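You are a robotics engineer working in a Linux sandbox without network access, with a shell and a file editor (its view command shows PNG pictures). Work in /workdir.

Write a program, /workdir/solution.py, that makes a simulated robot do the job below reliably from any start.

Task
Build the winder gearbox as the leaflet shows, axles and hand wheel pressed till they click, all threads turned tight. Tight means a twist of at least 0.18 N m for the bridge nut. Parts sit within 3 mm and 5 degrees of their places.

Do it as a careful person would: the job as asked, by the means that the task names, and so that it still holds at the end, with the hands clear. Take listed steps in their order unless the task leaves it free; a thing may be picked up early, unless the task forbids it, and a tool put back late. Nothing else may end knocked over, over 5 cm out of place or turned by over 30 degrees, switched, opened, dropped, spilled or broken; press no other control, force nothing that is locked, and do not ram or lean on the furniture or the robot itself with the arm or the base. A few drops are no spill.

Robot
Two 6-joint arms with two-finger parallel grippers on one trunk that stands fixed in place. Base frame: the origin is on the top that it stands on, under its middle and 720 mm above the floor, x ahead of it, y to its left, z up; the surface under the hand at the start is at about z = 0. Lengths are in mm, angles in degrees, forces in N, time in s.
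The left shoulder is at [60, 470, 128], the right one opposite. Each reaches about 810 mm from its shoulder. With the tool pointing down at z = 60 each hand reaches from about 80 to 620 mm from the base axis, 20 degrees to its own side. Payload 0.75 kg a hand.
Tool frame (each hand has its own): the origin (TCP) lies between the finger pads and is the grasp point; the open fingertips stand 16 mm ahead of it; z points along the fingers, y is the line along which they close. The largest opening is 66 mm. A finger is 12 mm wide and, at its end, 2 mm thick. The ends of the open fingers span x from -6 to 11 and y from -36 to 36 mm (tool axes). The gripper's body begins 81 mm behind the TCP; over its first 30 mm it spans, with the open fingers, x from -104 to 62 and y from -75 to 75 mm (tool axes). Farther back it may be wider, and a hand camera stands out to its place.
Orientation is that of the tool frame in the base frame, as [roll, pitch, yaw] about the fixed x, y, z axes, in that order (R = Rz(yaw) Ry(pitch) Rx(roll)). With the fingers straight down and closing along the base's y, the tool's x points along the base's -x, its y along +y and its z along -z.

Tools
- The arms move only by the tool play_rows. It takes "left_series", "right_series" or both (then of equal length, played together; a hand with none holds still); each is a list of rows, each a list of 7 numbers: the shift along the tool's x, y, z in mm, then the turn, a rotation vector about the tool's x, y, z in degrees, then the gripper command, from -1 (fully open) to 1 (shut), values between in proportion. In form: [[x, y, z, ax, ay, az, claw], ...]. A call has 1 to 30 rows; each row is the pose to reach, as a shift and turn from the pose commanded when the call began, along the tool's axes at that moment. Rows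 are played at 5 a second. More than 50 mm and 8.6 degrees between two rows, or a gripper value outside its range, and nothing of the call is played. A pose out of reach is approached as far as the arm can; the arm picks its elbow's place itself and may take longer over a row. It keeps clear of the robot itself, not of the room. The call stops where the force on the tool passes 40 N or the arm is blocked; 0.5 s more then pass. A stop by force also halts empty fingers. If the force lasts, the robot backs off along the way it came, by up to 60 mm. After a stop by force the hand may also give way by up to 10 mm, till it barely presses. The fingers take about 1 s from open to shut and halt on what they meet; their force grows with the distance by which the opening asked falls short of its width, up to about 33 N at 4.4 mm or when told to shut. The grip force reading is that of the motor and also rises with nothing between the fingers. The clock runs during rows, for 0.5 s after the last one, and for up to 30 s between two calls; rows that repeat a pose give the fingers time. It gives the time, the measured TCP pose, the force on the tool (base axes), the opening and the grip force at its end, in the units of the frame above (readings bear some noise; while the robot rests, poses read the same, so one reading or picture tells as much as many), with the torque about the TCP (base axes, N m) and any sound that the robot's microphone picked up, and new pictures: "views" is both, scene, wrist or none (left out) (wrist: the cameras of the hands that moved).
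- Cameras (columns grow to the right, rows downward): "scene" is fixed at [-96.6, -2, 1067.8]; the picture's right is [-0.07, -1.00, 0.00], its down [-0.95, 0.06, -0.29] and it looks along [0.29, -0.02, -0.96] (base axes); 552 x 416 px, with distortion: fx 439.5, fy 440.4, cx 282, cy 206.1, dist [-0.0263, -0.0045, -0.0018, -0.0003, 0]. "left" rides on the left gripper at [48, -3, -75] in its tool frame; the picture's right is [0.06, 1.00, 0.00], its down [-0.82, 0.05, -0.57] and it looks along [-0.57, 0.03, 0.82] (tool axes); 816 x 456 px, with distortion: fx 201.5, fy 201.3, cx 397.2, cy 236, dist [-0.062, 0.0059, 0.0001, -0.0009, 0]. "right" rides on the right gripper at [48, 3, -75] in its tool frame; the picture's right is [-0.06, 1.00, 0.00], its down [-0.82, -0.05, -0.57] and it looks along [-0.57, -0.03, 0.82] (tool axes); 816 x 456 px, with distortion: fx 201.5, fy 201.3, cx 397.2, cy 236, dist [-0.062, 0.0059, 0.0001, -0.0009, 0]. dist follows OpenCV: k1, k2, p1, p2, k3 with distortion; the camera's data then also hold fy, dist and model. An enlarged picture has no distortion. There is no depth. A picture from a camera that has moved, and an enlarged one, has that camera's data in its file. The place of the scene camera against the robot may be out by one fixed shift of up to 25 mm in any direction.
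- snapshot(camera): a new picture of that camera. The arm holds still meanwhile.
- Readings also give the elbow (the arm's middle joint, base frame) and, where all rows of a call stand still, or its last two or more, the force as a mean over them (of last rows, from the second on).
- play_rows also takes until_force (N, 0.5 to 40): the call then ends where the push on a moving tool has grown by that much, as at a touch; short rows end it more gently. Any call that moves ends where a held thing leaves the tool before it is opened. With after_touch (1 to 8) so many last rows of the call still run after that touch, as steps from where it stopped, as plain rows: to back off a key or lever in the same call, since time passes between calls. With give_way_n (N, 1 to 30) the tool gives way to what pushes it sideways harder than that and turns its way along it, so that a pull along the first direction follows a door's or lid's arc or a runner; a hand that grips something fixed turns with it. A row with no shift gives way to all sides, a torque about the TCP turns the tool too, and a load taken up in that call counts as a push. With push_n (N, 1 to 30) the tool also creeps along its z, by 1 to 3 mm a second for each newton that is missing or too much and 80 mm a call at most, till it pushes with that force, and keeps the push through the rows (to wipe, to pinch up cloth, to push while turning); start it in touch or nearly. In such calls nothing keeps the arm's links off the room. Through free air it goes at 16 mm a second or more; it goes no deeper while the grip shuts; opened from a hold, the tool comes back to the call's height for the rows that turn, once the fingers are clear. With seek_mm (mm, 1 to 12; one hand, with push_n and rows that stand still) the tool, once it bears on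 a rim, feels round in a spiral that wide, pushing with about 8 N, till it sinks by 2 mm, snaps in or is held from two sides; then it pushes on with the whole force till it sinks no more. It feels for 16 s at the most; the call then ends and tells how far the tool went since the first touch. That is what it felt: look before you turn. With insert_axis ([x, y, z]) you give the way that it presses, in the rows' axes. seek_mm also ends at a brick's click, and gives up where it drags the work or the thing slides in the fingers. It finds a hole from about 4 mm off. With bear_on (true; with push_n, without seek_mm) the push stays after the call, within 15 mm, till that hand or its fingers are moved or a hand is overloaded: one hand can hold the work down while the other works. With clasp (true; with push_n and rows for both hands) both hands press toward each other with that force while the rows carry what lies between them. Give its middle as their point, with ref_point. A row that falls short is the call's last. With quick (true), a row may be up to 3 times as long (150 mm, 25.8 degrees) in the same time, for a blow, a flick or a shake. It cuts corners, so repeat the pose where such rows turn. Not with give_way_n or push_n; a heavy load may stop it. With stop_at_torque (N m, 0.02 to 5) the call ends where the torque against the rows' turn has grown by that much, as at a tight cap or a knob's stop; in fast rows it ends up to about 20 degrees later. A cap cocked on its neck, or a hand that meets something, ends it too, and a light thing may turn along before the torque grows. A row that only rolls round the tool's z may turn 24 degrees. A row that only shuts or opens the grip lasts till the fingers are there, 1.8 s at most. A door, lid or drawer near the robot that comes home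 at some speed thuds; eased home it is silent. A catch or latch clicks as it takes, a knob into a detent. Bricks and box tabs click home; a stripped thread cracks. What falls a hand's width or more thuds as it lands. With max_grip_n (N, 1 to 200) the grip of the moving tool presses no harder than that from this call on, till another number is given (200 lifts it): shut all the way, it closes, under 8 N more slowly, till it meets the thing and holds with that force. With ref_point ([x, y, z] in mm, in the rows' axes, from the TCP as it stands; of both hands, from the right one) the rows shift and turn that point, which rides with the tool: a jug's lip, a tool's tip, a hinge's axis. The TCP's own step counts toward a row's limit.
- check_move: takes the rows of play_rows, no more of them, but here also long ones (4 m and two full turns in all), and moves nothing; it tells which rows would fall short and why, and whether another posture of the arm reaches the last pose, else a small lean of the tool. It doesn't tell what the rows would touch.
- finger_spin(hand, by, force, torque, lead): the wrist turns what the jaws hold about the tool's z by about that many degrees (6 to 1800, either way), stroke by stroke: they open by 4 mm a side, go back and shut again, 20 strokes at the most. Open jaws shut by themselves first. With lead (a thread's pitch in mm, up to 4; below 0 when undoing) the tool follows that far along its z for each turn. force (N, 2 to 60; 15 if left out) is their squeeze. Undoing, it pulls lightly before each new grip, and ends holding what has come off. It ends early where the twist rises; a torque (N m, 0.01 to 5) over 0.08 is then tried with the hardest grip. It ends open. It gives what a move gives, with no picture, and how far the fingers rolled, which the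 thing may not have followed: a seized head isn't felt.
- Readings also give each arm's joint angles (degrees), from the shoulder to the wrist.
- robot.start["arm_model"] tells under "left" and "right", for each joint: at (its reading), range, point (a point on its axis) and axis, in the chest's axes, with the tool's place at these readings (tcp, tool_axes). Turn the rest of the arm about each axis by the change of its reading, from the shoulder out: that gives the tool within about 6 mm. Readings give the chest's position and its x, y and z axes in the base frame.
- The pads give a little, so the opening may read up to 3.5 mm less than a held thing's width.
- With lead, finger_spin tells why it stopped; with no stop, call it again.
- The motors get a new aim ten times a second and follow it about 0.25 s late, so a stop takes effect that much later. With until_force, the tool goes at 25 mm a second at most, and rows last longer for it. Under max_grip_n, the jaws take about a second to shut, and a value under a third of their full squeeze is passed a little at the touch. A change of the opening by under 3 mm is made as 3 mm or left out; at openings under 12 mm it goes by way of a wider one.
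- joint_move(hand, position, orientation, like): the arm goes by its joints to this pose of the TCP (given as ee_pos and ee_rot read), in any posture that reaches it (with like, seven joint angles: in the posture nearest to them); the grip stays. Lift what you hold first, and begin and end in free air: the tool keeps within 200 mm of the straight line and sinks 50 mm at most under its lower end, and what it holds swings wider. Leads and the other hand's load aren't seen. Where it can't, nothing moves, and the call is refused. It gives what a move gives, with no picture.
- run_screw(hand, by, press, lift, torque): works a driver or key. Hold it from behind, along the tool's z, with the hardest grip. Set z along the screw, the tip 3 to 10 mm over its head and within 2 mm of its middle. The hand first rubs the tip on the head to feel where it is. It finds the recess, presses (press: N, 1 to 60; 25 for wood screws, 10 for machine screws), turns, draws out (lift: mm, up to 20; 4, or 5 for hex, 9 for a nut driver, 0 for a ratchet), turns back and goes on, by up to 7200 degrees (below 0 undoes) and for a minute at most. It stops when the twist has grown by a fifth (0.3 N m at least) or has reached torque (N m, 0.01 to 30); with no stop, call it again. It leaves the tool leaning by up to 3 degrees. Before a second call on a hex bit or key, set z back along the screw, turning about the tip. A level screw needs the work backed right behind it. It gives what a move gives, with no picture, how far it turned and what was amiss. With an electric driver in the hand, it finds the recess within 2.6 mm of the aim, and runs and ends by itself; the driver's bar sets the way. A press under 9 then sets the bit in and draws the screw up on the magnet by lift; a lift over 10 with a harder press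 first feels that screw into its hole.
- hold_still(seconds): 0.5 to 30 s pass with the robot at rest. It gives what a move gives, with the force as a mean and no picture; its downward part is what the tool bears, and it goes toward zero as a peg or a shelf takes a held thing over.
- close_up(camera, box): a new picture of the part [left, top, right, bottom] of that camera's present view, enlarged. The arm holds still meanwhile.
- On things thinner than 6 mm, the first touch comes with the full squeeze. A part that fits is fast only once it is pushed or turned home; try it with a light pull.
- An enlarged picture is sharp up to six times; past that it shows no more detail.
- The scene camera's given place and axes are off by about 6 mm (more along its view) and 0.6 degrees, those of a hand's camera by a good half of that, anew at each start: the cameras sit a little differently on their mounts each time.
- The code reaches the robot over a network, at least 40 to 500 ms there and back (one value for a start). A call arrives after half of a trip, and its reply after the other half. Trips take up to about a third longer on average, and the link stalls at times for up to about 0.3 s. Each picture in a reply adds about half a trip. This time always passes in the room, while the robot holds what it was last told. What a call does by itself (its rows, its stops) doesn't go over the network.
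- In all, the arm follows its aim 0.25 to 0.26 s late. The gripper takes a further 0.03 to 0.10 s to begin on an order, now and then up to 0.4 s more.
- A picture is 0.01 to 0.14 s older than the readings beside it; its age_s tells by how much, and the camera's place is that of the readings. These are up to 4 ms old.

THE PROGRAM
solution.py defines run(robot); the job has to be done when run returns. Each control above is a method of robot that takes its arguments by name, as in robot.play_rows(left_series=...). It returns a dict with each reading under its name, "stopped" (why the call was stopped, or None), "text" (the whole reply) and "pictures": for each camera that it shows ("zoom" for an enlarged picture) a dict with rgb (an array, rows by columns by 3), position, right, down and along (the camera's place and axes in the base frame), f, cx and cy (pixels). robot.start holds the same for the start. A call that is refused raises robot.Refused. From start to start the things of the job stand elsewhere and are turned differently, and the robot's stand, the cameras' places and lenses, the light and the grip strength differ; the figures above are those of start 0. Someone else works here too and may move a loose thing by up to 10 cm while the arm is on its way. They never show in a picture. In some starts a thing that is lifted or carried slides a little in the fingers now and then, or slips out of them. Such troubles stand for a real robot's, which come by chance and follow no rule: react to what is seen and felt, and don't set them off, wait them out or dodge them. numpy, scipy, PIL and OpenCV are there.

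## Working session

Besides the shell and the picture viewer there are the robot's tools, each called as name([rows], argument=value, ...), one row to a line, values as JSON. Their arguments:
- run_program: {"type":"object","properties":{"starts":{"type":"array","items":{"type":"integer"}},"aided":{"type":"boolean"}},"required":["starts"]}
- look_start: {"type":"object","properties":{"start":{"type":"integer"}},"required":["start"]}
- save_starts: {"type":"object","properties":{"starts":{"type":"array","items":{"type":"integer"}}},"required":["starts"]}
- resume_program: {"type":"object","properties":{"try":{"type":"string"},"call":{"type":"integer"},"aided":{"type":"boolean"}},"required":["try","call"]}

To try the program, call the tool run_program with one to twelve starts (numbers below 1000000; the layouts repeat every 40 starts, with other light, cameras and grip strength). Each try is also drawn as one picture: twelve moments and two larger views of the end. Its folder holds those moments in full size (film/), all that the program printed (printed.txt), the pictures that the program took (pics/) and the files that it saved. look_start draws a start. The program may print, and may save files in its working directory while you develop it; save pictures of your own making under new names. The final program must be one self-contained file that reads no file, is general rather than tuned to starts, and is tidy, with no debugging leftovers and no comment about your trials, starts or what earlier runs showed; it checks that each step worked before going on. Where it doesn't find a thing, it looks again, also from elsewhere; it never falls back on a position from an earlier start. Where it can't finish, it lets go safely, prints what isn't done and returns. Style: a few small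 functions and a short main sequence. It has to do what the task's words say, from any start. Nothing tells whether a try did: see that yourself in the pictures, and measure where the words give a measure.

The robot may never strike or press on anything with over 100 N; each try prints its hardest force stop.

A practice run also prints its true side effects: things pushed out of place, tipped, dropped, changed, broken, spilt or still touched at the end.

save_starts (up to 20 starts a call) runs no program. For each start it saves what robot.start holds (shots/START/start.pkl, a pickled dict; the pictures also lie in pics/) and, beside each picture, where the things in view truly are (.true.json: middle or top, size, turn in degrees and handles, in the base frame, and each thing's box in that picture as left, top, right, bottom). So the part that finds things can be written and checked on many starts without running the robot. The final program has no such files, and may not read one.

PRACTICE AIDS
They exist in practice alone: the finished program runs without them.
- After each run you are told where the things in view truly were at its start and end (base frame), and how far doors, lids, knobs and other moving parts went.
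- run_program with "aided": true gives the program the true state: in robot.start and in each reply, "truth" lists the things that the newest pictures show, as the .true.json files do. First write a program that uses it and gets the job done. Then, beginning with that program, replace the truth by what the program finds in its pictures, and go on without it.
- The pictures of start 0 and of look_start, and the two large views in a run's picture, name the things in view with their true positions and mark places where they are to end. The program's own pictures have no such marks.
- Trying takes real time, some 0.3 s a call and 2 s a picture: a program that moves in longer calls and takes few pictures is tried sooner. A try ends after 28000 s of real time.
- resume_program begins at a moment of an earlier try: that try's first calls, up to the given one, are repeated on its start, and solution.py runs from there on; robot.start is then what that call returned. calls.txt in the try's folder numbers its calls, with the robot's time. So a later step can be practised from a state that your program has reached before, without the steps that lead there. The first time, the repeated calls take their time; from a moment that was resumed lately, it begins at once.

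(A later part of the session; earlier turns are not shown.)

```bash
cd /workdir && cat src/h_job.py | tail -n +341
```

```text
    start, drag = pose(UP * (low + min(nut.turned, THREAD) / 360)) @ arm.T, [0.15]
    for count in range(12):
        if count:
            arm.grip(38)
        arm.play([np.r_[arm.aim(pose(-UP * min(nut.turned, THREAD) / 360) @ start)[:5], arm.command[5]]])
        if count:
            arm.roll(-150, 22)
            arm.grip(0)
        if not holds(arm, nut):
            break
        begun = arm.q[5]
        try:
            light = stroke(arm, 10.1 if nut.turned < THREAD - 320 else 2.5, np.median(drag))
        finally:
            nut.turned += arm.q[5] - begun
        P('turned', nut.turned, carry(inv(start), arm.T[:3, 3]), arm.reading('ft_force'), arm.torque)
        if light:
            drag.append(arm.torque)
        elif nut.turned > THREAD - 600 and wrench(arm, np.median(drag)):
            nut.tight = True
            P('tight', nut.turned, arm.torque, np.array(drag), carry(inv(start), arm.T[:3, 3]))
            return
    raise Trouble("the nut does not come tight")


def tighten(bench, nut):
    """Screws down a nut that has been started on its stud; if it was let go, it is taken afresh."""
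    if nut.base is bench.bed:
        grasp(bench, best_move(bench, nut, nut.T, nut.T, [0]), nut)
    arm = nut.base
    try:
        run_down(arm, nut)
    finally:
        let_go(arm, nut, bench.bed, bench.bed.T @ shift(nut.step.x, 0, nut.step.z + max(0, THREAD - nut.turned) / 360))
        see_seated(bench, arm, nut)


def press(bench, part):
    """Presses on a part's top with the shut fingertips; returns whether it is home and has stayed so.

    The hand wheel is met with one edge, right on its middle, or the gear under it would pry its axle loose;
    so is an axle whose top lies flush in the bridge."""
    wheel, flush = part.name == "hand wheel", LEAFLET[15] not in bench.open_steps()
    lean, point = (3, TIP + (4, 0, 0)) if wheel else (14, TIP + (5, 0, 0)) if flush else (0, TIP)

    def top(above=0):
        return carry(part.T, UP * (part.shape.height + above))

    def hand(above, aside=0):
        return downward(top(above) + aside, yaw, lean) @ pose(-point)

    _, yaw, arm = min(((*stance(bench, arm, top(), Grip(0, 0), lean, ALL_ROUND, part), arm) for arm in bench.arms), key=first)
    P('press', part.name, part.at[0, 3], arm.name, yaw)
    bench.make_way(arm)
    arm.opening, arm.snapped, pops = 0, False, arm.pops
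    arm.travel(hand(35), rest=4)
    view = arm.look(carry(bench.bed.T, grid(42, 84) + (part.at[0, 3], 0, 40)))
    see_bed(bench, view)
    leaning = np.zeros(3) if flush else see_top(bench, view, part)[1]
    P('leaning', leaning)
    arm.lower(hand(20, leaning))
    arm.lower(hand(5, leaning), rest=2)
    arm.dip(point, top(1.5) + leaning, 0)
    if norm(leaning) > 2 and arm.click(top(), 3) and not arm.snapped:
        arm.centre(point, top(1), 1)
    met = arm.click(top(), 36 if wheel else 26)
    P('pushed', (carry(arm.T, point) - top()) @ arm.T[:3, :3])
    arm.ease(top())
    arm.rise(CLEAR + 15)
    return met and (wheel or arm.pops == pops)


class Pinch:
    """Presses the axle under the input gear home: one hand lifts the gear by its wheel, the other pinches the axle."""

    def __init__(self, bench, axle):
        self.bench, self.axle, self.wheel = bench, axle, next(thing for thing in bench.things if thing.name == "hand wheel")
        _, self.arm, self.yaw, self.lift = team_up(bench, axle, self.wheel)
        self.outward, self.meshed = spin(2, self.yaw)[:3, 0], True

    def go(self, back, above=0, step=4):
        """Brings the fingertips so far short of the axle; returns how high the gear is."""
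        self.arm.glide(pose(UP * above) @ beside(self.axle.place, self.yaw, back), step, rest=3)
        height = see_from_side(self.bench, self.arm)
        if back < STANDBY:
            self.arm.centre(TIP, carry(beside(self.axle.place, self.yaw, back), TIP), 1.2, self.outward)
        return height

    def lift_gear(self):
        """Holds the gear up; one that sat on its neighbour's teeth is also turned a little."""
        arm, wheel, seat, perch = self.lift.arm, self.wheel, self.wheel.at, 0 if self.meshed else 8
        arm.opening, wheel.at = 54, pose(UP * perch) @ seat
        arm.travel(approach(self.lift, wheel, 60), rest=4)
        for reach, height, step in ((8, 23, 10), (3, 6, 5)):
            locate(self.bench, arm, wheel, reach)
            arm.lower(approach(self.lift, wheel, height), step, rest=3)
        arm.grip(0, max_grip_n=3)
        arm.glide(wheel.T @ pose(UP * (GEAR_LIFT - perch), UP * 1.5 * perch) @ inv(wheel.T) @ arm.T, step=3)
        arm.play([arm.repose])
        wheel.at = seat

    def reach_in(self):
        """Pinches the axle under the lifted gear; returns whether it has it."""
        if not all(self.go(back) > 25 for back in (20, 9, 0)):
            return False
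        self.arm.snapped = False
        self.arm.grip(0)
        return holds(self.arm, self.axle)

    def bear_down(self):
        """Feels for the hole, in case the axle came up with the gear, and pushes; returns whether it was borne."""
        arm = self.arm
        base, floor = arm.repose, carry(arm.T, TIP)[2] - 5
        q0, tip0 = arm.q, carry(arm.T, TIP)
        for down, aside in (*product([3], (0, 3, -3, 0)), *product(range(6, 28, 3), [0])):
            if arm.snapped or carry(arm.T, TIP)[2] < floor:
                break
            arm.play([base + arm.leads(carry(arm.T, TIP), aside * self.outward - down * UP)] * 3)
            P('RES', down, aside, (arm.q - q0), (carry(arm.T, TIP) - tip0) @ spin(2, self.yaw)[:3, :3], arm.reading('ft_force'), arm.width)
        arm.play([arm.repose] * 2)
        return carry(arm.T, TIP)[2] > floor

    def let_go(self):
        """Draws back with the fingers so close that the gear's teeth cannot drop between them and hook on."""
        self.arm.grip(10)
        self.lift.arm.grip(54, max_grip_n=200)
        self.meshed = self.go(STANDBY) < 5
        self.arm.grip(13)

    def run(self):
        bench, home = self.bench, False
        bench.make_way(self.arm)
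        self.arm.opening = 13
        self.arm.travel(pose(UP * 100) @ beside(self.axle.place, self.yaw, STANDBY), rest=0)
        self.go(STANDBY, 40, 15)
        self.meshed = self.go(STANDBY, 5, 10) < 5
        for _ in range(8):
            pops = bench.pops
            try:
                self.lift_gear()
                if not home and self.reach_in():
                    self.lift.arm.grip(54, max_grip_n=200)
                    home = self.bear_down()
            finally:
                self.let_go()
            home = not bench.unclicked() or home and bench.pops == pops
            P('RES round', home, self.meshed)
            if home and self.meshed:
                break
        bench.meshed = self.meshed
        clear_hands(bench)


# ---------------------------------------------------------------- the job


def plant(bench, axle, place):
    """Stands the held axle in the bed's hole at this place, to be taken up again."""
    fitting = Fitting(bench, axle, LEAFLET[round(carry(inv(bench.bed.T), place)[0] / PITCH) + 2])
    fitting.come_over()
    fitting.enter()
    fitting.release()
    axle.step = fitting.step if fitting.clicked else None


def stand_up(bench, part):
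    """Brings a fallen part to a bare spot, takes it there with the hand leaning one way and lets it go leaning the other.

    One that was upside down is let go just past its edge, and topples the rest of the way."""
    lying, axle = isinstance(part.shape, Lying), part.kind == "axle"
    early, late, height = (-35, 55, SHAPES[part.kind].middle) if lying else (-42, 74, 37)
    move = best_move(bench, part, part.T, part.T, LEANS)
    if move.cost == np.inf:
        raise Trouble(f"the {part.name} is out of reach")
    arm = move.arm
    spots = bare_spots(bench, part, product(range(110, 320, 40), range(-60 * arm.side, 500 * arm.side, 40 * arm.side)), 28)
    cost, yaw, place = room_to_lean(bench, arm, part, GRIPS[part.name].height, early, spots)
    more, last_yaw, last_place = room_to_lean(bench, arm, part, height, late, free_holes(bench, bench.bed, PITCH) if axle else spots)
    P('stand up', part.name, move.cost, arm.name, cost, yaw, place, more, last_yaw, last_place)
    if cost + more > 30:
        raise Trouble(f"there is no room to stand the {part.kind} up")
    pick(bench, move._replace(place_yaw=yaw + (move.pick_yaw - heading(part.T[:3, 0])) * lying), part)
    set_down(bench, part, turned_to_place(part, place))
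    pick(bench, Move(cost, arm, early, yaw, last_yaw, None), part)
    if axle:
        part.at, part.stance = part.at @ part.shape.at, (last_yaw, late)
        part.take_for("axle")
        plant(bench, part, last_place)
    else:
        T = hand_at(last_place, last_yaw, late)
        T = pose(-UP * carry(T, np.vstack([carry(part.at, part.shape.rims[:, :3]), HAND_CORNERS]))[:, 2].min()) @ T
        arm.travel(pose(UP * (CLEAR + 10)) @ T, rest=0)
        arm.glide(pose(UP * 18) @ T, step=25)
        arm.lower(pose(UP * 7) @ T)
        arm.glide(pose(UP * (-1 if lying else 3) - arm.lag) @ T, step=3)
        P('let go', carry(arm.T, TIP), carry(T, TIP), arm.reading('ft_force'), arm.q)
        let_go(arm, part, None, NOWHERE)
        part.lose()
    clear_hands(bench)


def fetch(bench, step):
    """Takes up a part for this step; what is out of one hand's reach is passed on by way of a stop."""
    for straight in (False, True):
        goal = bench.bed.T @ shift(step.x, 0, step.z)
        parts = [t for t in bench.things if t.name == step.name and not t.step and t.place[2] > NOWHERE[2, 3] / 2]
        if not parts:
            raise Trouble(f"the {step.name} is not to be seen")
        part = min(parts, key=lambda part: best_move(bench, part, part.T, goal, LEANS).cost)
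        move = next_move(bench, part, goal, straight)
        P('move', part.name, part.place, move.cost, move.arm.name, move[2:5], move.goal is goal)
        pick(bench, move, part)
        if move.goal is goal:
            return part
        if part.name == "axle":
            plant(bench, part, move.goal[:3, 3])
        else:
            set_down(bench, part, turned_to_place(part, move.goal[:3, 3]))
    raise Trouble(f"the {step.name} is out of reach")


def install(bench, step):
    bench.handled = step.name
    part = next(filter(None, map(bench.held, bench.arms)), None) or fetch(bench, step)
    arm, fitting = part.base, Fitting(bench, part, step)
    checkpoint(bench, 'held')
    try:
        fitting.come_over()
        if part.name == "hand wheel":
            fitting.drop()
        else:
            fitting.enter()
        if part.name not in ("input gear", "nut", "hand wheel") and not fitting.clicked:
            fitting.sink()
        if part.name == "axle":
            fitting.click()
    except Trouble as trouble:
        P('SLIP?', trouble, arm.width)
        fell_on = not holds(arm, part) and norm((part.place - carry(bench.bed.T, (step.x, 0, 0)))[:2]) < 10
        if not (fell_on or fitting.clicked):
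            raise
    part.step, bench.last = step, step
    bench.loose *= step != LEAFLET[-1]
    if part.name != "nut":
        fitting.release()
        see_seated(bench, arm, part)


def click_home(bench):
    """Presses what may have come loose, nearest to the last work first, till every fit has clicked and stayed so.

    The axle under the input gear has to wait for the hand wheel, by which that gear can be lifted."""
    covered = LEAFLET[8] not in bench.open_steps()
    for part in sorted(bench.unclicked(), key=lambda part: (abs(part.step.x - bench.last.x), part.name == "axle")):
        if not (covered and part.step == LEAFLET[0]):
            for _ in range(4):
                if not bench.unclicked() or press(bench, part):
                    break
        elif bench.unclicked() and not bench.open_steps():
            Pinch(bench, part).run()
    if bench.unclicked():
        P('TROUBLE loose')
        bench.loose += 1


def build(bench):
    while bench.slack_nuts() or bench.unclicked() or bench.open_steps():
        checkpoint(bench, 'tighten' if bench.slack_nuts() else 'click' if bench.unclicked() else bench.open_steps()[0])
        if bench.slack_nuts():
            tighten(bench, bench.slack_nuts()[0])
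        elif bench.unclicked() and not any(map(bench.held, bench.arms)):
            click_home(bench)
        else:
            install(bench, bench.open_steps()[0])


def put_back(bench, but=None):
    for part in filter(None, map(bench.held, bench.arms)):
        if part.name != but:
            set_down(bench, part, part.origin)


def work(bench):
    """Builds; after a setback it looks the table over and goes on."""
    for _ in range(LIMIT):
        try:
            if not bench.calibrated:
                calibrate(bench)
            put_back(bench, but="axle")
            survey(bench)
            fallen = [part for part in bench.things if part.name in FALLEN]
            if not fallen:
                return build(bench)
            stand_up(bench, fallen[0])
        except Trouble as trouble:
            print("Setback:", trouble)
            P('TROUBLE', trouble)
            clear_hands(bench)


def withdraw(bench):
    """Puts back what is still held and parks both hands."""
    clear_hands(bench)
    put_back(bench)
    bench.make_way(None)


def main(bench):
    for stage in (work, withdraw):
        try:
            stage(bench)
        except Trouble as trouble:
            print("Stopped:", trouble)
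    undone = [f"fitting the {step.name}" for step in bench.open_steps()]
    if bench.loose or bench.unclicked():
        undone.append("clicking every axle and the hand wheel home")
    if not bench.meshed:
        undone.append("meshing the input gear")
    if bench.slack_nuts():
        undone.append("turning both nuts tight")
    print("Not done: " + ", ".join(undone) if undone else "The gearbox is built.")
    P('DONE' if not undone else 'TROUBLE undone %s' % undone[:2])
```

```bash
cd /workdir && cat src/a_math.py src/b_shapes.py src/dev.py src/x_exp.py
```

```text
import re
from collections import namedtuple
from itertools import product

import cv2
import numpy as np
from numpy.linalg import inv, norm
from scipy.ndimage import gaussian_filter1d
from scipy.optimize import least_squares
from scipy.spatial.transform import Rotation

UP = np.array([0.0, 0.0, 1.0])

# ---------------------------------------------------------------- poses (mm, degrees)


def pose(place=(0, 0, 0), turn=(0, 0, 0)):
    """A 4 x 4 pose from a place and a rotation vector."""
    T = np.eye(4)
    T[:3, :3] = cv2.Rodrigues(np.radians(np.array(turn, float)))[0]
    T[:3, 3] = place
    return T


def shift(x, y, z):
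    return pose((x, y, z))


def spin(axis, angle):
    return pose(turn=np.eye(3)[axis] * angle)


def twist(x):
    return pose(x[:3], x[3:6])


def untwist(T):
    return np.r_[T[:3, 3], Rotation.from_matrix(T[:3, :3]).as_rotvec(degrees=True)]


def carry(T, points):
    return np.asarray(points, float) @ T[:3, :3].T + T[:3, 3]


def unit(v):
    return v / (norm(v, axis=-1, keepdims=True) + 1e-12)


def heading(v):
    return np.degrees(np.arctan2(v[1], v[0]))


def wrap(angle):
    return (angle + 180) % 360 - 180


def downward(place, yaw, lean=0):
    """Fingers down, the camera on the side `yaw`; `lean` tips the fingers away from it."""
    return pose(place, (0, 0, yaw)) @ spin(0, 180) @ spin(1, -lean)


# ---------------------------------------------------------------- arm geometry

SHOULDER = np.array([60.0, 470.0, 128.0])
ELBOW, FOREARM, HAND = np.array([59.55, 0, 300]), 300.0, 199.7
UPPER_ARM, CRANK = norm(ELBOW), heading(ELBOW[::-2])
STIFFNESS = np.array([1.4, 4.5, 3.8, 0.78, 1.55, 0.2])  # N m per degree
FRICTION = np.array([0.35, 0.65, 0.6, 0.2, 0.2, 0.35])  # degrees that a joint trails its aim
SHOULDER_ALONE = np.eye(6)[1]
MOUNT = {1: twist([47.6, -2.9, -74.1, -28.07, -26.45, 83.63]),
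         -1: twist([48.0, 3.05, -74.7, -26.86, -28.53, 90.21])}


def links(q, side):
    """The frames after each joint: waist, shoulder, elbow, forearm roll, wrist pitch, tool roll."""
    frames = [pose(SHOULDER * [1, side, 1], (0, 0, q[0]))]
    for step in (spin(1, q[1]), pose(ELBOW, (0, q[2] - 90, 0)),
                 pose((FOREARM, 0, 0), (q[3], 0, 0)), spin(1, q[4]),
                 spin(1, 90) @ pose((0, 0, HAND), (0, 0, q[5]))):
        frames.append(frames[-1] @ step)
    return frames


def tool_at(q, side):
    return links(q, side)[-1]


def wrist_of(T, side):
    return T[:3, 3] - HAND * T[:3, 2] - SHOULDER * [1, side, 1]


def joints_for(T, side):
    wrist = wrist_of(T, side)
    span = norm(wrist)

    def corner(a, b, c):
        return np.degrees(np.arccos(np.clip((a * a + b * b - c * c) / (2 * a * b), -1, 1)))

    waist = heading(wrist)
    shoulder = heading((wrist[2], norm(wrist[:2]))) - corner(UPPER_ARM, span, FOREARM) - CRANK
    elbow = 180 - corner(UPPER_ARM, FOREARM, span) + CRANK
    rest = inv(spin(2, waist) @ spin(1, shoulder + elbow - 90)) @ T @ spin(1, -90)
    return np.r_[waist, shoulder, elbow, Rotation.from_matrix(rest[:3, :3]).as_euler("XYX", degrees=True)]


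def levers(q, side, point):
    """Which way and how far this point moves for a degree of each joint."""
    return np.radians([np.cross(frame[:3, axis], point - frame[:3, 3])
                       for frame, axis in zip(links(q, side), (2, 1, 1, 0, 1, 2))])


def leads(q, side, point, force):
    """How far each motor's aim must lead its joint for the arm to exert this force at this point."""
    return np.degrees(levers(q, side, point)) @ force / 1000 / STIFFNESS


def sag(q):
    """How far each motor's aim must lead its joint to bear the arm's weight."""
    upper, fore = np.sin(np.radians([q[1] + CRANK, q[1] + q[2]]))
    hand = leads(q, 1, carry(tool_at(q, 1), -100 * UP), 5.2 * UP)
    return hand - (0, 0.1 * upper + 0.53 * fore, 0.22 * fore, 0, 0, 0)


# ---------------------------------------------------------------- shapes

Tier = namedtuple("Tier", "foot top radius bevel teeth", defaults=(0, None))


def strokes(corners, spacing=1.0):
    """Points along a chain of corners, each with its direction, as rows of six."""
    corners = np.asarray(corners, float)
    rows = []
    for a, b in zip(corners, corners[1:]):
        count = max(1, round(norm(b - a) / spacing))
        rows += [np.r_[a + (b - a) * (i + 0.5) / count, unit(b - a)] for i in range(count)]
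    return np.array(rows)


def circle(radius, z, x=0.0):
    a = np.linspace(0, 2 * np.pi, int(20 + 3 * radius), endpoint=False)
    return np.c_[x + radius * np.cos(a), radius * np.sin(a), z + 0 * a, -np.sin(a), np.cos(a), 0 * a]


def toothed(count, flank, z):
    """The rim of a toothed face with a gap at angle 0; `flank` runs from a tooth's middle on, as (pitches, radius)."""
    pitches, r = np.transpose([(-s, r) for s, r in flank[:0:-1]] + flank)
    angles = 2 * np.pi / count * (np.arange(count)[:, None] + 0.5 + pitches)
    return np.vstack([strokes(np.c_[r * np.cos(a), r * np.sin(a), z + 0 * a], 2) for a in angles])


class Turned:
    """A round part standing on its foot: tiers about a bore with a bevelled mouth."""

    def __init__(self, *tiers, bore=0.0, mouth=0.0):
        self.tiers, self.bore = tiers, bore + mouth
        self.height, self.radius = tiers[-1].top, max(tier.radius for tier in tiers)
        self.half = np.array([self.radius, self.radius, self.height / 2])
        self.face = max(tiers, key=lambda tier: tier.radius).top
        self.body = max(tiers, key=lambda tier: (tier.top - tier.foot) * tier.radius ** 2)
        self.middle = (self.body.foot + self.body.top) / 2
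        self.patch = circle((bore + tiers[-1].radius) / 2, self.height)[:, :3]
        teeth = [tier.teeth[0] for tier in tiers if tier.teeth]
        self.toothed, self.yaws = bool(teeth), [0]
        self.turns = np.arange(0, 360 / min(teeth), 90 / max(teeth)) if teeth else [0]
        rims = [circle(self.bore, self.height)] if bore else []
        rims += [circle(bore, self.height - mouth)] if mouth else []
        for foot, top, radius, bevel, teeth in tiers:
            if teeth:
                rims.append(toothed(*teeth, top))
            else:
                rims += [circle(radius, foot), circle(radius - bevel, top)]
                rims += [circle(radius, top - bevel)] if bevel else []
        self.rims = np.vstack(rims)

    def edges(self, eye):
        found = [self.rims]
        for tier in self.tiers:
            for side in (1, -1) if not tier.teeth else ():
                a = np.arctan2(eye[1], eye[0]) + side * np.arccos(min(1, tier.radius / norm(eye[:2])))
                x, y = tier.radius * np.cos(a), tier.radius * np.sin(a)
                found.append(strokes([(x, y, tier.foot), (x, y, tier.top - tier.bevel)], 1.5))
        return np.vstack(found)

    def gap(self, p):
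        r, z = np.hypot(p[..., 0], p[..., 1]), p[..., 2]
        outside = [np.max([r - radius, foot - z, z - top, (r - radius + z - top + bevel) / 2], axis=0)
                   for foot, top, radius, bevel, _ in self.tiers]
        return np.maximum(np.min(outside, axis=0), self.bore - r if self.bore else -r - 9)


class Lying:
    """A round part on its side, with its foot toward x and the middle of its body over the origin."""

    def __init__(self, shape):
        foot, top, radius = shape.body[:3]
        self.solid, self.body = Turned(*(Tier(*tier[:4]) for tier in shape.tiers)), shape.body
        self.face = self.middle = (shape.radius + radius) / 2
        slope = heading((top - foot, shape.radius - radius))
        self.at = pose(UP * self.middle, (0, -90 - slope, 0)) @ shift(0, 0, -shape.middle)
        self.rims = carry(self.at, self.solid.rims[:, :3])
        self.half, self.height = abs(self.rims).max(0), self.middle + radius
        self.patch = carry(self.at, strokes([(radius, 0, foot + 1), (radius, 0, top - 1)])[:, :3])
        self.toothed, self.turns, self.yaws = False, range(-9, 10, 3), range(0, 360 if shape.toothed else 180, 10)

    def edges(self, eye):
        return moved(self.at, self.solid.edges(carry(inv(self.at), eye)))

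    def gap(self, p):
        return self.solid.gap(carry(inv(self.at), p))


def upturned(shape, bore=3.15):
    tiers = [Tier(shape.height - top, shape.height - foot, *rest) for foot, top, *rest in shape.tiers]
    return Turned(*tiers[::-1], bore=bore)


class Plate:
    """A slab with rounded corners and circles, as (x, radius), on its top."""

    def __init__(self, length, width, foot, height, corner, circles=()):
        self.half = np.array([length, width, height]) / 2
        self.height = self.face = height
        self.patch = circle(10, height)[:, :3]
        self.toothed, self.turns, self.yaws = False, np.arange(-2.1, 2.2, 0.7), range(0, 180, 20)
        x, y = self.half[:2]
        sides = [strokes(ends, 3) for z in (foot, height) for s in (1, -1)
                 for ends in ([(corner - x, s * y, z), (x - corner, s * y, z)],
                              [(s * x, corner - y, z), (s * x, y - corner, z)])]
        self.rims = np.vstack(sides + [circle(radius, height, at) for at, radius in circles])

    def edges(self, eye):
        return self.rims

    def gap(self, p):
        return (abs(p - UP * self.half) - self.half).max(-1)


class Fingers:
    """Both fingers in the tool frame, at some opening."""

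    def __init__(self, width):
        self.width = width

    def edges(self, eye):
        return np.vstack([strokes((chain + [0, self.width / 2, 0]) * [1, s, 1])
                          for s in (1, -1) for chain in FINGER_EDGES])

    def gap(self, p):
        x, y, back = p[..., 0], abs(p[..., 1]) - self.width / 2, TIP[2] - p[..., 2]
        return np.max([-back, back - 100, 0.105 * back - y, y - np.interp(back, (0, 56, 96), (2, 26, 30)),
                       np.interp(back, (0, 70), (TIP[0] - 5, -29)) - x,
                       x - np.interp(back, (0, 54, 70), (TIP[0] + 5, 20, 30))], axis=0)


TIP = np.array([3.1, 0.0, 16.7])
FINGER_EDGES = TIP + [[(5, 2, 0), (10.5, 14.3, -28)], [(5, 0, 0), (-5, 0, 0)], [(-5, 0, 0), (-11.7, 1.85, -20)]]

PITCH, STUD_X, BED_TOP, AXLE_FOOT, REST_TOP = 36.35, 115.0, 16.0, 6.0, 12.0
WHEEL_TEETH = 24, [(0, 25.7), (0.075, 25.7), (0.225, 24), (0.3, 21.5), (0.5, 21.5)]
PINION_TEETH = 12, [(0, 13.7), (0.06, 13.7), (0.225, 12), (0.26, 9.5), (0.5, 9.5)]
LOBES = 12, [(0, 13), (0.3, 11.9), (0.5, 11.7)]


def tube(height):
    return Turned(Tier(0, height, 6.5, 0.4), bore=3.15, mouth=0.6)


SHAPES = {
    "bed": Plate(260, 76.1, 2.6, BED_TOP, 8, [(i * PITCH, 3) for i in range(-2, 3)]
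                 + [(i * PITCH, radius) for i in (-2, 2) for radius in (14.15, 16.95)]),
    "bridge": Plate(256, 30, 0, 6, 10, [(x, 3.45) for x in (-STUD_X, -PITCH, 0, PITCH, 2 * PITCH, STUD_X)] + [(-2 * PITCH, 7.45)]),
    "rack": Plate(190, 40, 0, 24, 4, [(38 * i, 3.7) for i in range(-2, 3)]), "rest": Plate(170, 46, 0, 12, 2),
    "stud": Turned(Tier(0, 62, 3, 1.2)),
    "axle": Turned(Tier(1.2, 64, 3, 1.2)),
    "short spacer": tube(9), "medium spacer": tube(18), "long spacer": tube(27), "pillar": tube(48),
    "input gear": Turned(Tier(0, 8, 13.7, 0, PINION_TEETH), Tier(8, 59, 7, 0.4), Tier(59, 67, 5, 0.4),
                         bore=3.15, mouth=0.5),
    "double gear": Turned(Tier(0, 8, 25.7, 0, WHEEL_TEETH), Tier(8, 17, 13.7, 0, PINION_TEETH), bore=3.15),
    "output gear": Turned(Tier(0, 8, 25.7, 0, WHEEL_TEETH), Tier(8, 20, 15.3), bore=3.15),
    "nut": Turned(Tier(0, 4, 6.5), Tier(4, 15, 13, 0, LOBES), bore=3.15),
    "hand wheel": Turned(Tier(0, 15, 21, 2)),
}
FALLEN = {"lying " + name: Lying(shape) for name, shape in SHAPES.items() if shape.half[0] < 14}
FALLEN.update({"upturned " + name: upturned(SHAPES[name], bore)
               for name, bore in (("double gear", 3.15), ("output gear", 3.15), ("nut", 3.15), ("hand wheel", 5))})
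SHAPES.update(FALLEN)

NOWHERE = shift(0, 0, -999)


class Thing:
    """A shape at a pose; with a `base`, the pose is reckoned from that thing and rides with it."""

    def __init__(self, name, at, base=None, shape=None):
        self.name, self.at, self.base, self.shape = name, at, base, shape or SHAPES[name]
        self.kind = re.sub("^(lying|upturned) ", "", name)  # its name when upright
        self.step = None  # the leaflet's step that it was fitted for
        self.origin = self.stance = None  # while held: where it stood, and the hand's yaw and lean for placing it
        self.turned, self.tight = 0, False  # of a nut

    @property
    def T(self):
        return self.at if self.base is None else self.base.T @ self.at

    @T.setter
    def T(self, T):
        self.at = T if self.base is None else inv(self.base.T) @ T

    def take_for(self, name):
        self.name, self.shape = name, SHAPES[name]

    def lose(self):
        self.at, self.base, self.step, self.turned = NOWHERE, None, None, 0
        self.take_for(self.kind)

    def gap(self, points):
        """Roughly how far these points lie outside of it."""
        return self.shape.gap(carry(inv(self.T), points))

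    @property
    def place(self):
        return self.T[:3, 3]

    def cage(self, margin):
        """The corners of a box round it."""
        x, y = self.shape.half[:2] + margin
        return carry(self.T, [(i * x, j * y, z) for i in (1, -1) for j in (1, -1) for z in (0, self.shape.height)])


import pickle, os, time, traceback
np.set_printoptions(suppress=True, linewidth=200, precision=2)
LOG = []; OUT = []; BASE = [0]
class Rec:
    def __init__(s, robot): s.r = robot; s.start = robot.start; s.Refused = robot.Refused; s.last = robot.start; LOG.append(('start', {}, robot.start))
    def __getattr__(s, n):
        def f(**k):
            try: r = getattr(s.r, n)(**k)
            except Exception as e: P('REFUSED', n, str(e)[:200]); raise
            LOG.append((n, k, r))
            if 'left_ee_pos' in r: s.last = r
            if r.get('stopped'): P('STOP', r['stopped'][:200])
            for l in r['text'].split('\n'):
                if l.startswith('heard'): P(l)
            return r
        return f
def N(): return len(LOG) - 1 + BASE[0]
def P(*a): OUT.append('[%d] ' % N() + ' '.join(('%.2f' % x if isinstance(x, (float, np.floating)) else str(x)) for x in a))
VIEWS = []
def save():
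    for n, k, r in LOG: r.pop('pictures', None) if n != 'start' else None
    pickle.dump(LOG, open('log.pkl', 'wb')); open('out.txt', 'w').write('\n'.join(OUT) + '\n'); pickle.dump(VIEWS, open('views.pkl', 'wb'))
def mark(v, pts, name, im=None, col=(0, 0, 255)):
    if im is None: im = (255 * ((v.rgb[..., ::-1] - 8) / 255) ** 0.7).astype(np.uint8).copy()
    for u in v.pixels(pts[:, :3]): cv2.circle(im, (int(u[0] * 8), int(u[1] * 8)), 7, col, -1, cv2.LINE_AA, 3)
    cv2.imwrite('m%03d_%s.jpg' % (N(), name), im); return im
def say(A, tag):
    r = A.robot.last; extra = [l for l in r['text'].split('\n') if not l.startswith(('left_', 'right_', 'chest', 'time', 'left joints', 'right joints', 'stops so', 'stopped'))]
    P(tag, 't', r['time'], 'at', A.T[:3, 3], 'F', A.reading('ft_force'), 'M', A.reading('moment'), 'w', A.width, '|', (r['stopped'] or '')[:110], extra or '')
def tip(tag, f):
    P(tag, untwist(inv(f.bench.bed.T @ f.seat) @ f.part.T)[:5], 'F', f.arm.reading('ft_force'), 'w', f.arm.width)
def dump(bench):
    idx = lambda b: None if b is None else ('arm', b.side) if isinstance(b, Arm) else bench.things.index(b)
    return dict(arms=[{n: np.copy(getattr(a, n)) if n in ('fault', 'mount') else getattr(a, n) for n in a.__dict__ if n not in ('robot', 'readings')} for a in bench.arms],
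                things=[(t.name, t.at.copy(), idx(t.base), {k: v for k, v in ((k, tuple(v) if isinstance(v, tuple) else v) for k, v in t.__dict__.items()) if k not in ('name', 'at', 'base', 'shape')}) for t in bench.things],
                other={k: tuple(v) if isinstance(v, tuple) else [t.at for t in v] if k == 'rests' else v for k, v in bench.__dict__.items() if k not in ('arms', 'bed', 'rack', 'things')})
def checkpoint(bench, tag=''):
    pickle.dump(dump(bench), open('s%03d.pkl' % N(), 'wb')); P('=====', tag, 't', bench.arms[0].readings['time']); open('out.txt', 'w').write('\n'.join(OUT) + '\n')
def restore(bench, st):
    arms = bench.arms
    for a, d in zip(arms, st['arms']):
        if 'snaps' in d: d['clicks'] = d.pop('snaps') - d.get('pops', 0)
        a.__dict__.update(d)
    things = [Thing(n, at) for n, at, *_ in st['things']]
    for t, (_, _, b, extra) in zip(things, st['things']):
        t.base = None if b is None else things[b] if isinstance(b, int) else arms[b[1] < 0]; t.__dict__.update(extra); t.step = t.step and Step(*t.step)
    for t, (*_, extra) in zip(things, st['things']):
        if 'place_yaw' in extra: t.stance = t.place_yaw, t.lean
        if 'tight' not in extra: t.tight = bool(t.step)
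    st['other'].pop('slack_nuts', 0)
    bench.bed, bench.rack = things[:2]; bench.things = things; bench.__dict__.update(st['other']); bench.rests = [Thing('rest', T) for T in bench.rests]; bench.last = Step(*st['other'].get('last', LEAFLET[0])); return bench
BENCH = [None]
def begin(robot, run=None, call=0):
    rb = Rec(robot); BASE[0] = call; bench = BENCH[0] = Bench(rb)
    if run: restore(bench, pickle.load(open(f'/workdir/runs/{run}/s{call:03d}.pkl', 'rb')))
    return rb, bench.arms, bench
_fit, _look = fit, Arm.look
def fit(view, T, edges, *a):
    F, share = _fit(view, T, edges, *a); import sys; who = sys._getframe(1).f_code.co_name
    if who != 'fitted': P('  fit', who, len(edges), share, untwist(inv(T) @ F)[[0, 1, 2, 5]])
    if len(edges) and who != 'fitted': mark(view, moved(F @ inv(T), edges), who)
    return F, share
def look(self, points=None):
    v = _look(self, points); import sys
    VIEWS.append(dict(n=N(), who=sys._getframe(1).f_code.co_name, side=self.side, T=v.T, tool=self.T, q=self.q, width=self.width, f=v.f, centre=v.centre, state=dump(BENCH[0]) if BENCH[0] else None, truth=LOG[-1][2].get('truth'))); return v
Arm.look = look
def guarded(f):
    def run(robot):
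        try: f(robot)
        except Exception: P(traceback.format_exc()[-900:])
        finally:
            if BENCH[0]: checkpoint(BENCH[0], 'end')
            save()
    return run
GL=[]; _glide=Arm.glide
def glide(self, T, step=10, rest=2, **o):
    q0=self.q; c0=self.command; goal=self.aim(T)
    try: _glide(self, T, step, rest, **o)
    finally: GL.append(dict(n=N(), side=self.side, q0=q0, c0=c0, goal=goal, c=self.command, q=self.q, step=step, rest=rest, F=self.reading('ft_force'))); pickle.dump(GL, open('gl.pkl','wb'))
Arm.glide=glide
LIMIT = 7
def snap(bench, arm, part, m=25, tag='done'):
    v = arm.look(part.cage(m)); mark(v, v.outline([part], bench.things), tag); return v
def truths(*names):
    for t in LOG[-1][2].get('truth') or []:
        if any(n in t['name'] for n in names): P('   truth', t['name'], t['centre'], t['size'], 'yaw', t['yaw'], 'tilt', t['tilt'], t.get('foot_top_z'))
```

```bash
cd /workdir && cat src/d_arm.py src/e_cal.py
```

```text
# ---------------------------------------------------------------- one arm


class Trouble(Exception):
    """A step went wrong."""


class Arm:
    """Moves in true poses: `fault` holds the offsets of its joints and of its hand."""

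    def __init__(self, robot, side, readings):
        self.robot, self.side, self.readings = robot, side, readings
        self.name = "left" if side > 0 else "right"
        self.fault, self.mount = np.zeros(12), MOUNT[side]
        self.astray, self.fingers_seen = True, False
        self.opening, self.command, self.lag = 66.0, None, np.zeros(3)
        self.clicks, self.pops, self.snapped = 0, 0, False

    def call(self, control, **arguments):
        try:
            reply = getattr(self.robot, control)(**arguments)
        except self.robot.Refused as refusal:
            raise Trouble(refusal) from None
        self.readings.update(reply)
        for sound in re.findall("snap|pop", " ".join(re.findall("^heard.*", reply["text"], re.MULTILINE))):
            self.snapped = sound == "snap"
            self.clicks += 1 if self.snapped else -1
            self.pops += not self.snapped
        return reply

    def reading(self, key):
        return self.readings[f"{self.name}_{key}"]

    @property
    def q(self):
        turn = Rotation.from_euler("xyz", self.reading("ee_rot"), degrees=True).as_rotvec(degrees=True)
        return joints_for(pose(self.reading("ee_pos"), turn), self.side)

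    @property
    def T(self):
        return self.tool(self.q, self.fault)

    @property
    def width(self):
        return self.reading("gripper_width")

    @property
    def torque(self):
        return self.reading("moment")[2]

    @property
    def repose(self):
        """The aims under which the arm stays where it is and pushes on nothing."""
        q = np.delete(self.reading("joint angles"), 2) * (-self.side, 1, 1, -self.side, 1, -self.side)
        return q + sag(q)

    def tool(self, q, fault):
        return tool_at(q + fault[:6], self.side) @ twist(fault[6:])

    def levers(self, point):
        return levers(self.q + self.fault[:6], self.side, point)

    def leads(self, point, force):
        return leads(self.q + self.fault[:6], self.side, point, force)

    def aim(self, T):
        q = joints_for(T @ inv(twist(self.fault[6:])), self.side) - self.fault[:6]
        return q + sag(q)

    def jump(self, q):
        """Goes to these joint aims by the robot's own planner, which also makes the command known."""
        T = tool_at(q, self.side)
        self.call("joint_move", hand=self.name, position=T[:3, 3].tolist(), like=self.reading("joint angles"),
                  orientation=Rotation.from_matrix(T[:3, :3]).as_euler("xyz", degrees=True).tolist())
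        self.command, self.astray = q, False

    def series(self, aims):
        """These joint aims as the rows of one call."""
        origin = inv(tool_at(self.command, self.side))
        return {self.name + "_series": [[*untwist(origin @ tool_at(q, self.side)).tolist(), 1 - self.opening / 33] for q in aims]}

    def reaches(self, poses):
        return "fall short" not in self.call("check_move", **self.series(map(self.aim, poses)))["text"]

    def play(self, keys, **options):
        """Plays joint aims, one a row, with more rows between those that lie too far apart."""
        aims = []
        for a, b in zip([self.command, *keys], keys):
            step = untwist(inv(tool_at(a, self.side)) @ tool_at(b, self.side))
            rows = max(norm(step[:3]) / 45, norm(step[3:]) / 8) if any(a[:5] != b[:5]) else 0
            aims += list(np.linspace(a, b, int(rows) + 2)[1:])
        for batch in (aims[i:i + 30] for i in range(0, len(aims), 30)):
            reply = self.call("play_rows", **self.series(batch), views="none", **options)
            self.command = batch[-1]
            if reply["stopped"] or "out of reach" in reply["text"]:
                self.command, self.astray = self.q + (0 if reply["stopped"] else sag(self.q)), True
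                raise Trouble(reply["stopped"] or f"the {self.name} arm does not reach")

    def travel(self, T, rest=2):
        """Goes through free air, swinging round the shoulder, the wrist the way its joints allow."""
        if self.astray:
            self.jump(self.repose)
        start, end, axis = self.command, self.aim(T), SHOULDER * [1, self.side, 0]
        a, b = (tool_at(q, self.side)[:3, 3] - axis for q in (start, end))
        ends = np.array([(np.radians(heading(p)), norm(p[:2]), p[2]) for p in (a, b)])
        turn = abs(end - start)
        count = int(max(norm(np.diff(ends, axis=0) * (ends[:, 1].max(), 1, 1)) / 35, turn.max() / 5,
                        turn[[0, 3, 5]].sum() / 7)) + 1
        aims = []
        for share in np.arange(1, count + 1) / count:
            angle, radius, z = ends[0] + (ends[1] - ends[0]) * share
            step = tool_at(start + (end - start) * share, self.side)
            step[:3, 3] = axis + (min(radius * np.cos(angle), max(a[0], b[0], 220)), radius * np.sin(angle), z)
            aims.append(joints_for(step, self.side))
        self.play(aims + [end] * rest)

    def glide(self, T, step=10, rest=2, **options):
        """Goes in a straight line from where the tool is, leading each joint by its friction."""
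        origin = self.T
        way = untwist(inv(origin) @ T)
        count = int(max(norm(way[:3]) / step, norm(way[3:]) / 5)) + 1
        aims = np.array([self.aim(origin @ twist(way * i / count)) for i in range(count + 1)])
        aims = list(aims[1:] + FRICTION * np.clip((aims[1:] - aims[0]) / 0.15, -1, 1))
        self.play(aims + aims[-1:] * rest, **options)

    def lower(self, T, step=5, rest=1):
        """Glides down through free air and learns how far the fingertips trail."""
        self.glide(pose(-self.lag) @ T, step, rest)
        off = carry(self.T, TIP) - carry(T, TIP)
        self.lag = np.clip(self.lag + off * (0.5, 0.5, 0.7), (-2, -2, -5), (2, 2, 5))

    def centre(self, point, target, within, way=None):
        """Aims a point of the tool at the target by the wrist alone; returns how far it then has to go along `way`.

        The joints stick and slip, so the fewer of them move, the truer is the way: by default that of the shoulder."""
        turns = urge = np.zeros(2)
        for count in range(14):
            place = carry(self.T, point)
            levers = self.levers(place)
            steps = np.linalg.solve(np.c_[levers[1] if way is None else way, levers[3], levers[4]], target - place)
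            stuck = abs(steps[1:] - turns) < 0.25 * abs(turns)
            rest, turns, urge = steps[0], steps[1:], (urge + 0.05 * np.sign(turns)) * stuck
            off = abs(turns) * norm(levers[3:5], axis=1)
            P('  centre', off * np.sign(turns))
            if norm(off) < within * (1 + count / 12):
                break
            lead = (turns + np.clip(0.7 * turns, -0.14, 0.14) + urge) * (off > within / 2)
            self.play([self.repose + np.r_[0, 0, 0, lead, 0]] * 2)
        return rest

    def dip(self, point, target, depth):
        """Lowers a point of the tool so far past the target by the shoulder alone."""
        turn = self.centre(point, target, 0.6) + depth / norm(self.levers(target)[1])
        leads = np.sign(turn) * np.r_[0, np.linspace(0.4, FRICTION[1] + abs(turn), 7)]
        self.play([self.repose + lead * SHOULDER_ALONE for lead in leads])

    def rise(self, z, rest=0):
        """Lifts the fingertips straight up to this height."""
        self.glide(pose(UP * max(15, z - carry(self.T, TIP)[2])) @ self.T, 15, rest)

    def click(self, point, most):
        """Bears down ever harder till it snaps; returns False if nothing was there to bear on.

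        The shoulder does the work; the other joints are led by just what they yield, so that they drag nothing aside."""
        force, base, floor = 0, self.repose, carry(self.T, TIP)[2] - 8
        shoulder = max(self.command[1], base[1] + FRICTION[1])
        while not self.snapped and force < most and self.reading("ft_force")[2] < 33:
            if carry(self.T, TIP)[2] < floor:
                return False
            shoulder += 0.35
            per_newton = self.leads(point, -UP)
            force = max(0, (shoulder - FRICTION[1] - self.repose[1]) / per_newton[1])
            q0 = self.q
            self.play([np.where(SHOULDER_ALONE, shoulder, base + force * per_newton)] * 3)
            P('  bear', force, self.q - q0, self.reading('ft_force'), self.reading('moment'), carry(self.T, TIP) - point)
        P('click', self.snapped, force, self.reading('ft_force'), carry(self.T, TIP) - point)
        return True

    def ease(self, point):
        """Takes the load off all joints at once and lifts, so that the fingertips have no time to drag."""
        aims = self.repose + self.leads(point, 10 * UP)
        self.play([aims, aims - 2 * SHOULDER_ALONE])

    def push(self, force, point):
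        """Bears down on a point harder by this force."""
        lead = self.leads(point, -force * UP)
        self.play([self.command + lead * share for share in (0.5, 1, 1, 1)])

    def roll(self, angle, step, **options):
        """Turns the last joint alone to this angle; returns whether no torque stopped it."""
        angles = np.linspace(self.command[5], angle, int(abs(angle - self.command[5]) / step) + 2)[1:]
        try:
            self.play([np.r_[self.command[:5], a] for a in angles], **options)
        except Trouble as stop:
            if "torque" not in str(stop):
                raise
            return False
        return True

    def grip(self, opening, **options):
        rows = 2 + int(abs(self.width - opening) / 12)
        self.opening = opening
        self.play([self.command] * rows, **options)

    def look(self, points=None):
        """An enlarged picture that takes in these points, or all that lies below the hand."""
        T, size = self.T @ self.mount, np.array([816, 456])
        uv = np.array([(198, 5), (596, 223)])
        if points is not None:
            p = carry(inv(T), points)
            xy = np.clip(p[:, :2] / np.maximum(p[:, 2:], 1), -2, 2)
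            uv = xy * (1 + BARREL * np.minimum((xy ** 2).sum(1, keepdims=True), 3)) * FOCAL + CENTRE
        half = size / 2 * np.clip(((np.ptp(uv, axis=0) + 10) / size).max(), 1 / 6, 0.8)
        middle = np.clip((uv.min(0) + uv.max(0)) / 2, half, size - half)
        box = [int(round(edge)) for edge in (*(middle - half), *(middle + half))]
        picture = self.call("close_up", camera=self.name, box=box)["pictures"]["zoom"]
        return View(picture, T, Thing("fingers", self.T, shape=Fingers(self.width)))

    def find_fingers(self):
        """Learns how the camera sits on its mount from where it sees the fingers."""
        edges = moved(self.T, Fingers(self.width).edges(None))
        view = self.look(carry(self.T, TIP + [(x, y, 0) for x in (-25, 25) for y in (-60, 60)]))
        moves = np.array([move + UP * z for move in grid(9, 1) for z in np.arange(-15, 16, 1.5)]) @ self.T[:3, :3].T
        best = pose(moves[match(view, edges, moves, 0.7).argmax()])
        found, share = fit(view, best @ self.T @ pose(TIP), moved(best, edges), np.repeat([5, 0.2], 3), (1.5, 1, 0.7))
        if share > 0.6:
            self.mount, self.fingers_seen = pose(TIP) @ inv(found) @ self.T @ self.mount, True


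FOCAL, CENTRE, BARREL = 201.5, (397.2, 236), -0.062


# ---------------------------------------------------------------- calibration

Sight = namedtuple("Sight", "arm q view points uv normal")


def adjust(arms, bed, sights):
    """Fits both arms' faults and the bed's place to what was seen of the bed."""
    doubt, yaw = np.tile([1.8] * 6 + [0.4] * 3 + [0.25] * 3, 2), heading(bed.T[:3, 0])

    def misfit(x):
        B, off = pose((*x[24:26], 0), (0, 0, x[26])), []
        for s in sights:
            camera = s.arm.tool(s.q, x[:12] if s.arm is arms[0] else x[12:24]) @ s.arm.mount
            off.append(((s.view.pixels(carry(B, s.points), camera) - s.uv) * s.normal).sum(1))
        return np.r_[np.concatenate(off), 0.6 * x[:24] / doubt, 0.1 * (x[26] - yaw)]

    count = sum(len(s.uv) for s in sights)
    x = np.r_[arms[0].fault, arms[1].fault, bed.T[:2, 3], yaw]
    x = least_squares(misfit, x, loss=lambda z: lenient(z, count), f_scale=max(0.3, 40 / count), max_nfev=25).x
    arms[0].fault, arms[1].fault, bed.at = x[:12], x[12:24], pose((*x[24:26], 0), (0, 0, x[26]))
    for s in sights:
        s.view.fingers.at = s.arm.tool(s.q, s.arm.fault)
        s.view.T = s.view.fingers.at @ s.arm.mount


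def find_rings(view):
    """The middles of the bed's teal and blue rings, as far as they show, by their x on the bed."""
    inner, ring, outer = (np.exp(-(norm(square(26), axis=2) - radius) ** 2 / 4) for radius in (11, 15.5, 20))
    cells, colours = view.plan(BED_TOP)
    scores = np.minimum(*(resemblance(colours @ (-1, 0.5, 0.5), ring - beside) for beside in (inner, outer)))
    found, rim = {}, circle(15.5, 0)[:, :3]
    for score, place in peaks(cells, scores, 3):
        on, within = np.log(view.sample(view.pixels(np.array([place + rim, place + 0.65 * rim]))))
        red, green, blue = np.median(np.nan_to_num(on - within), axis=0)
        if score > 0.55 and blue - red > 0.2:
            found.setdefault(2 * PITCH * (1 if blue - green > 0.3 * (blue - red) else -1), place)
    P('rings', list(found))
    return found


def find_bed(bench):
    """Places the bed roughly, by its two rings."""
    rings = {}
    for view in bench.tour():
        rings.update(find_rings(view))
        if len(rings) == 2:
            teal, blue = (rings[x] for x in sorted(rings))
            bench.bed.at = pose((teal + blue) / 2 * [1, 1, 0], (0, 0, heading(blue - teal)))
            return
    raise Trouble("the bed is not to be seen")


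def calibrate(bench):
    """Looks at the bed from many postures to learn where the hands truly are."""
    bed, sights = bench.bed, []
    for arm in bench.arms:
        arm.fault = np.zeros(12)
    find_bed(bench)
    for arm in bench.arms:
        bench.make_way(arm)
        for back, height, roll, lean in ((70, 200, 0, 0), (40, 150, 70, 0), (40, 150, -70, 0), (160, 130, 0, 25),
                                         (0, 210, 140 * arm.side, 0)):
            away = (bed.place - SHOULDER * [1, arm.side, 0]) * [1, 1, 0]
            place = bed.place - unit(away) * max(back, norm(away) - 500) + UP * height
            place[0] = min(place[0], 330)
            arm.travel(downward(place, heading(away) + 180 + roll, lean), rest=4)
            if not arm.fingers_seen:
                arm.find_fingers()
            view = arm.look(bed.cage(25))
            rings = find_rings(view)
            if rings:
                points, seen = np.repeat([[(x, 0, BED_TOP) for x in rings], list(rings.values())], 2, axis=1)
                scale = norm(seen[0] - view.T[:3, 3]) / view.f[0]
                sights.append(Sight(arm, arm.q, view, points, view.pixels(seen), np.tile(np.eye(2), (len(rings), 1)) * scale))
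                adjust(bench.arms, bed, sights)
    for reach in (2.5, 1.5, 1.0, 0.7) if sights else ():
        for i, s in enumerate(sights):
            edges = s.view.outline([bed], bench.things)
            sights[i] = Sight(*s[:3], carry(inv(bed.T), edges[:, :3]), *trace(s.view, edges, reach))
        adjust(bench.arms, bed, sights)
    P('calibrated', np.array([support(s.view, [bed]) for s in sights]), bench.arms[0].fault[:6], bench.arms[1].fault[:6], untwist(bed.T))
    if any(sum(s.arm is arm and support(s.view, [bed]) > 0.3 for s in sights) < 3 for arm in bench.arms):
        raise Trouble("the hands' pictures of the bed do not agree")
    bench.calibrated = True
```

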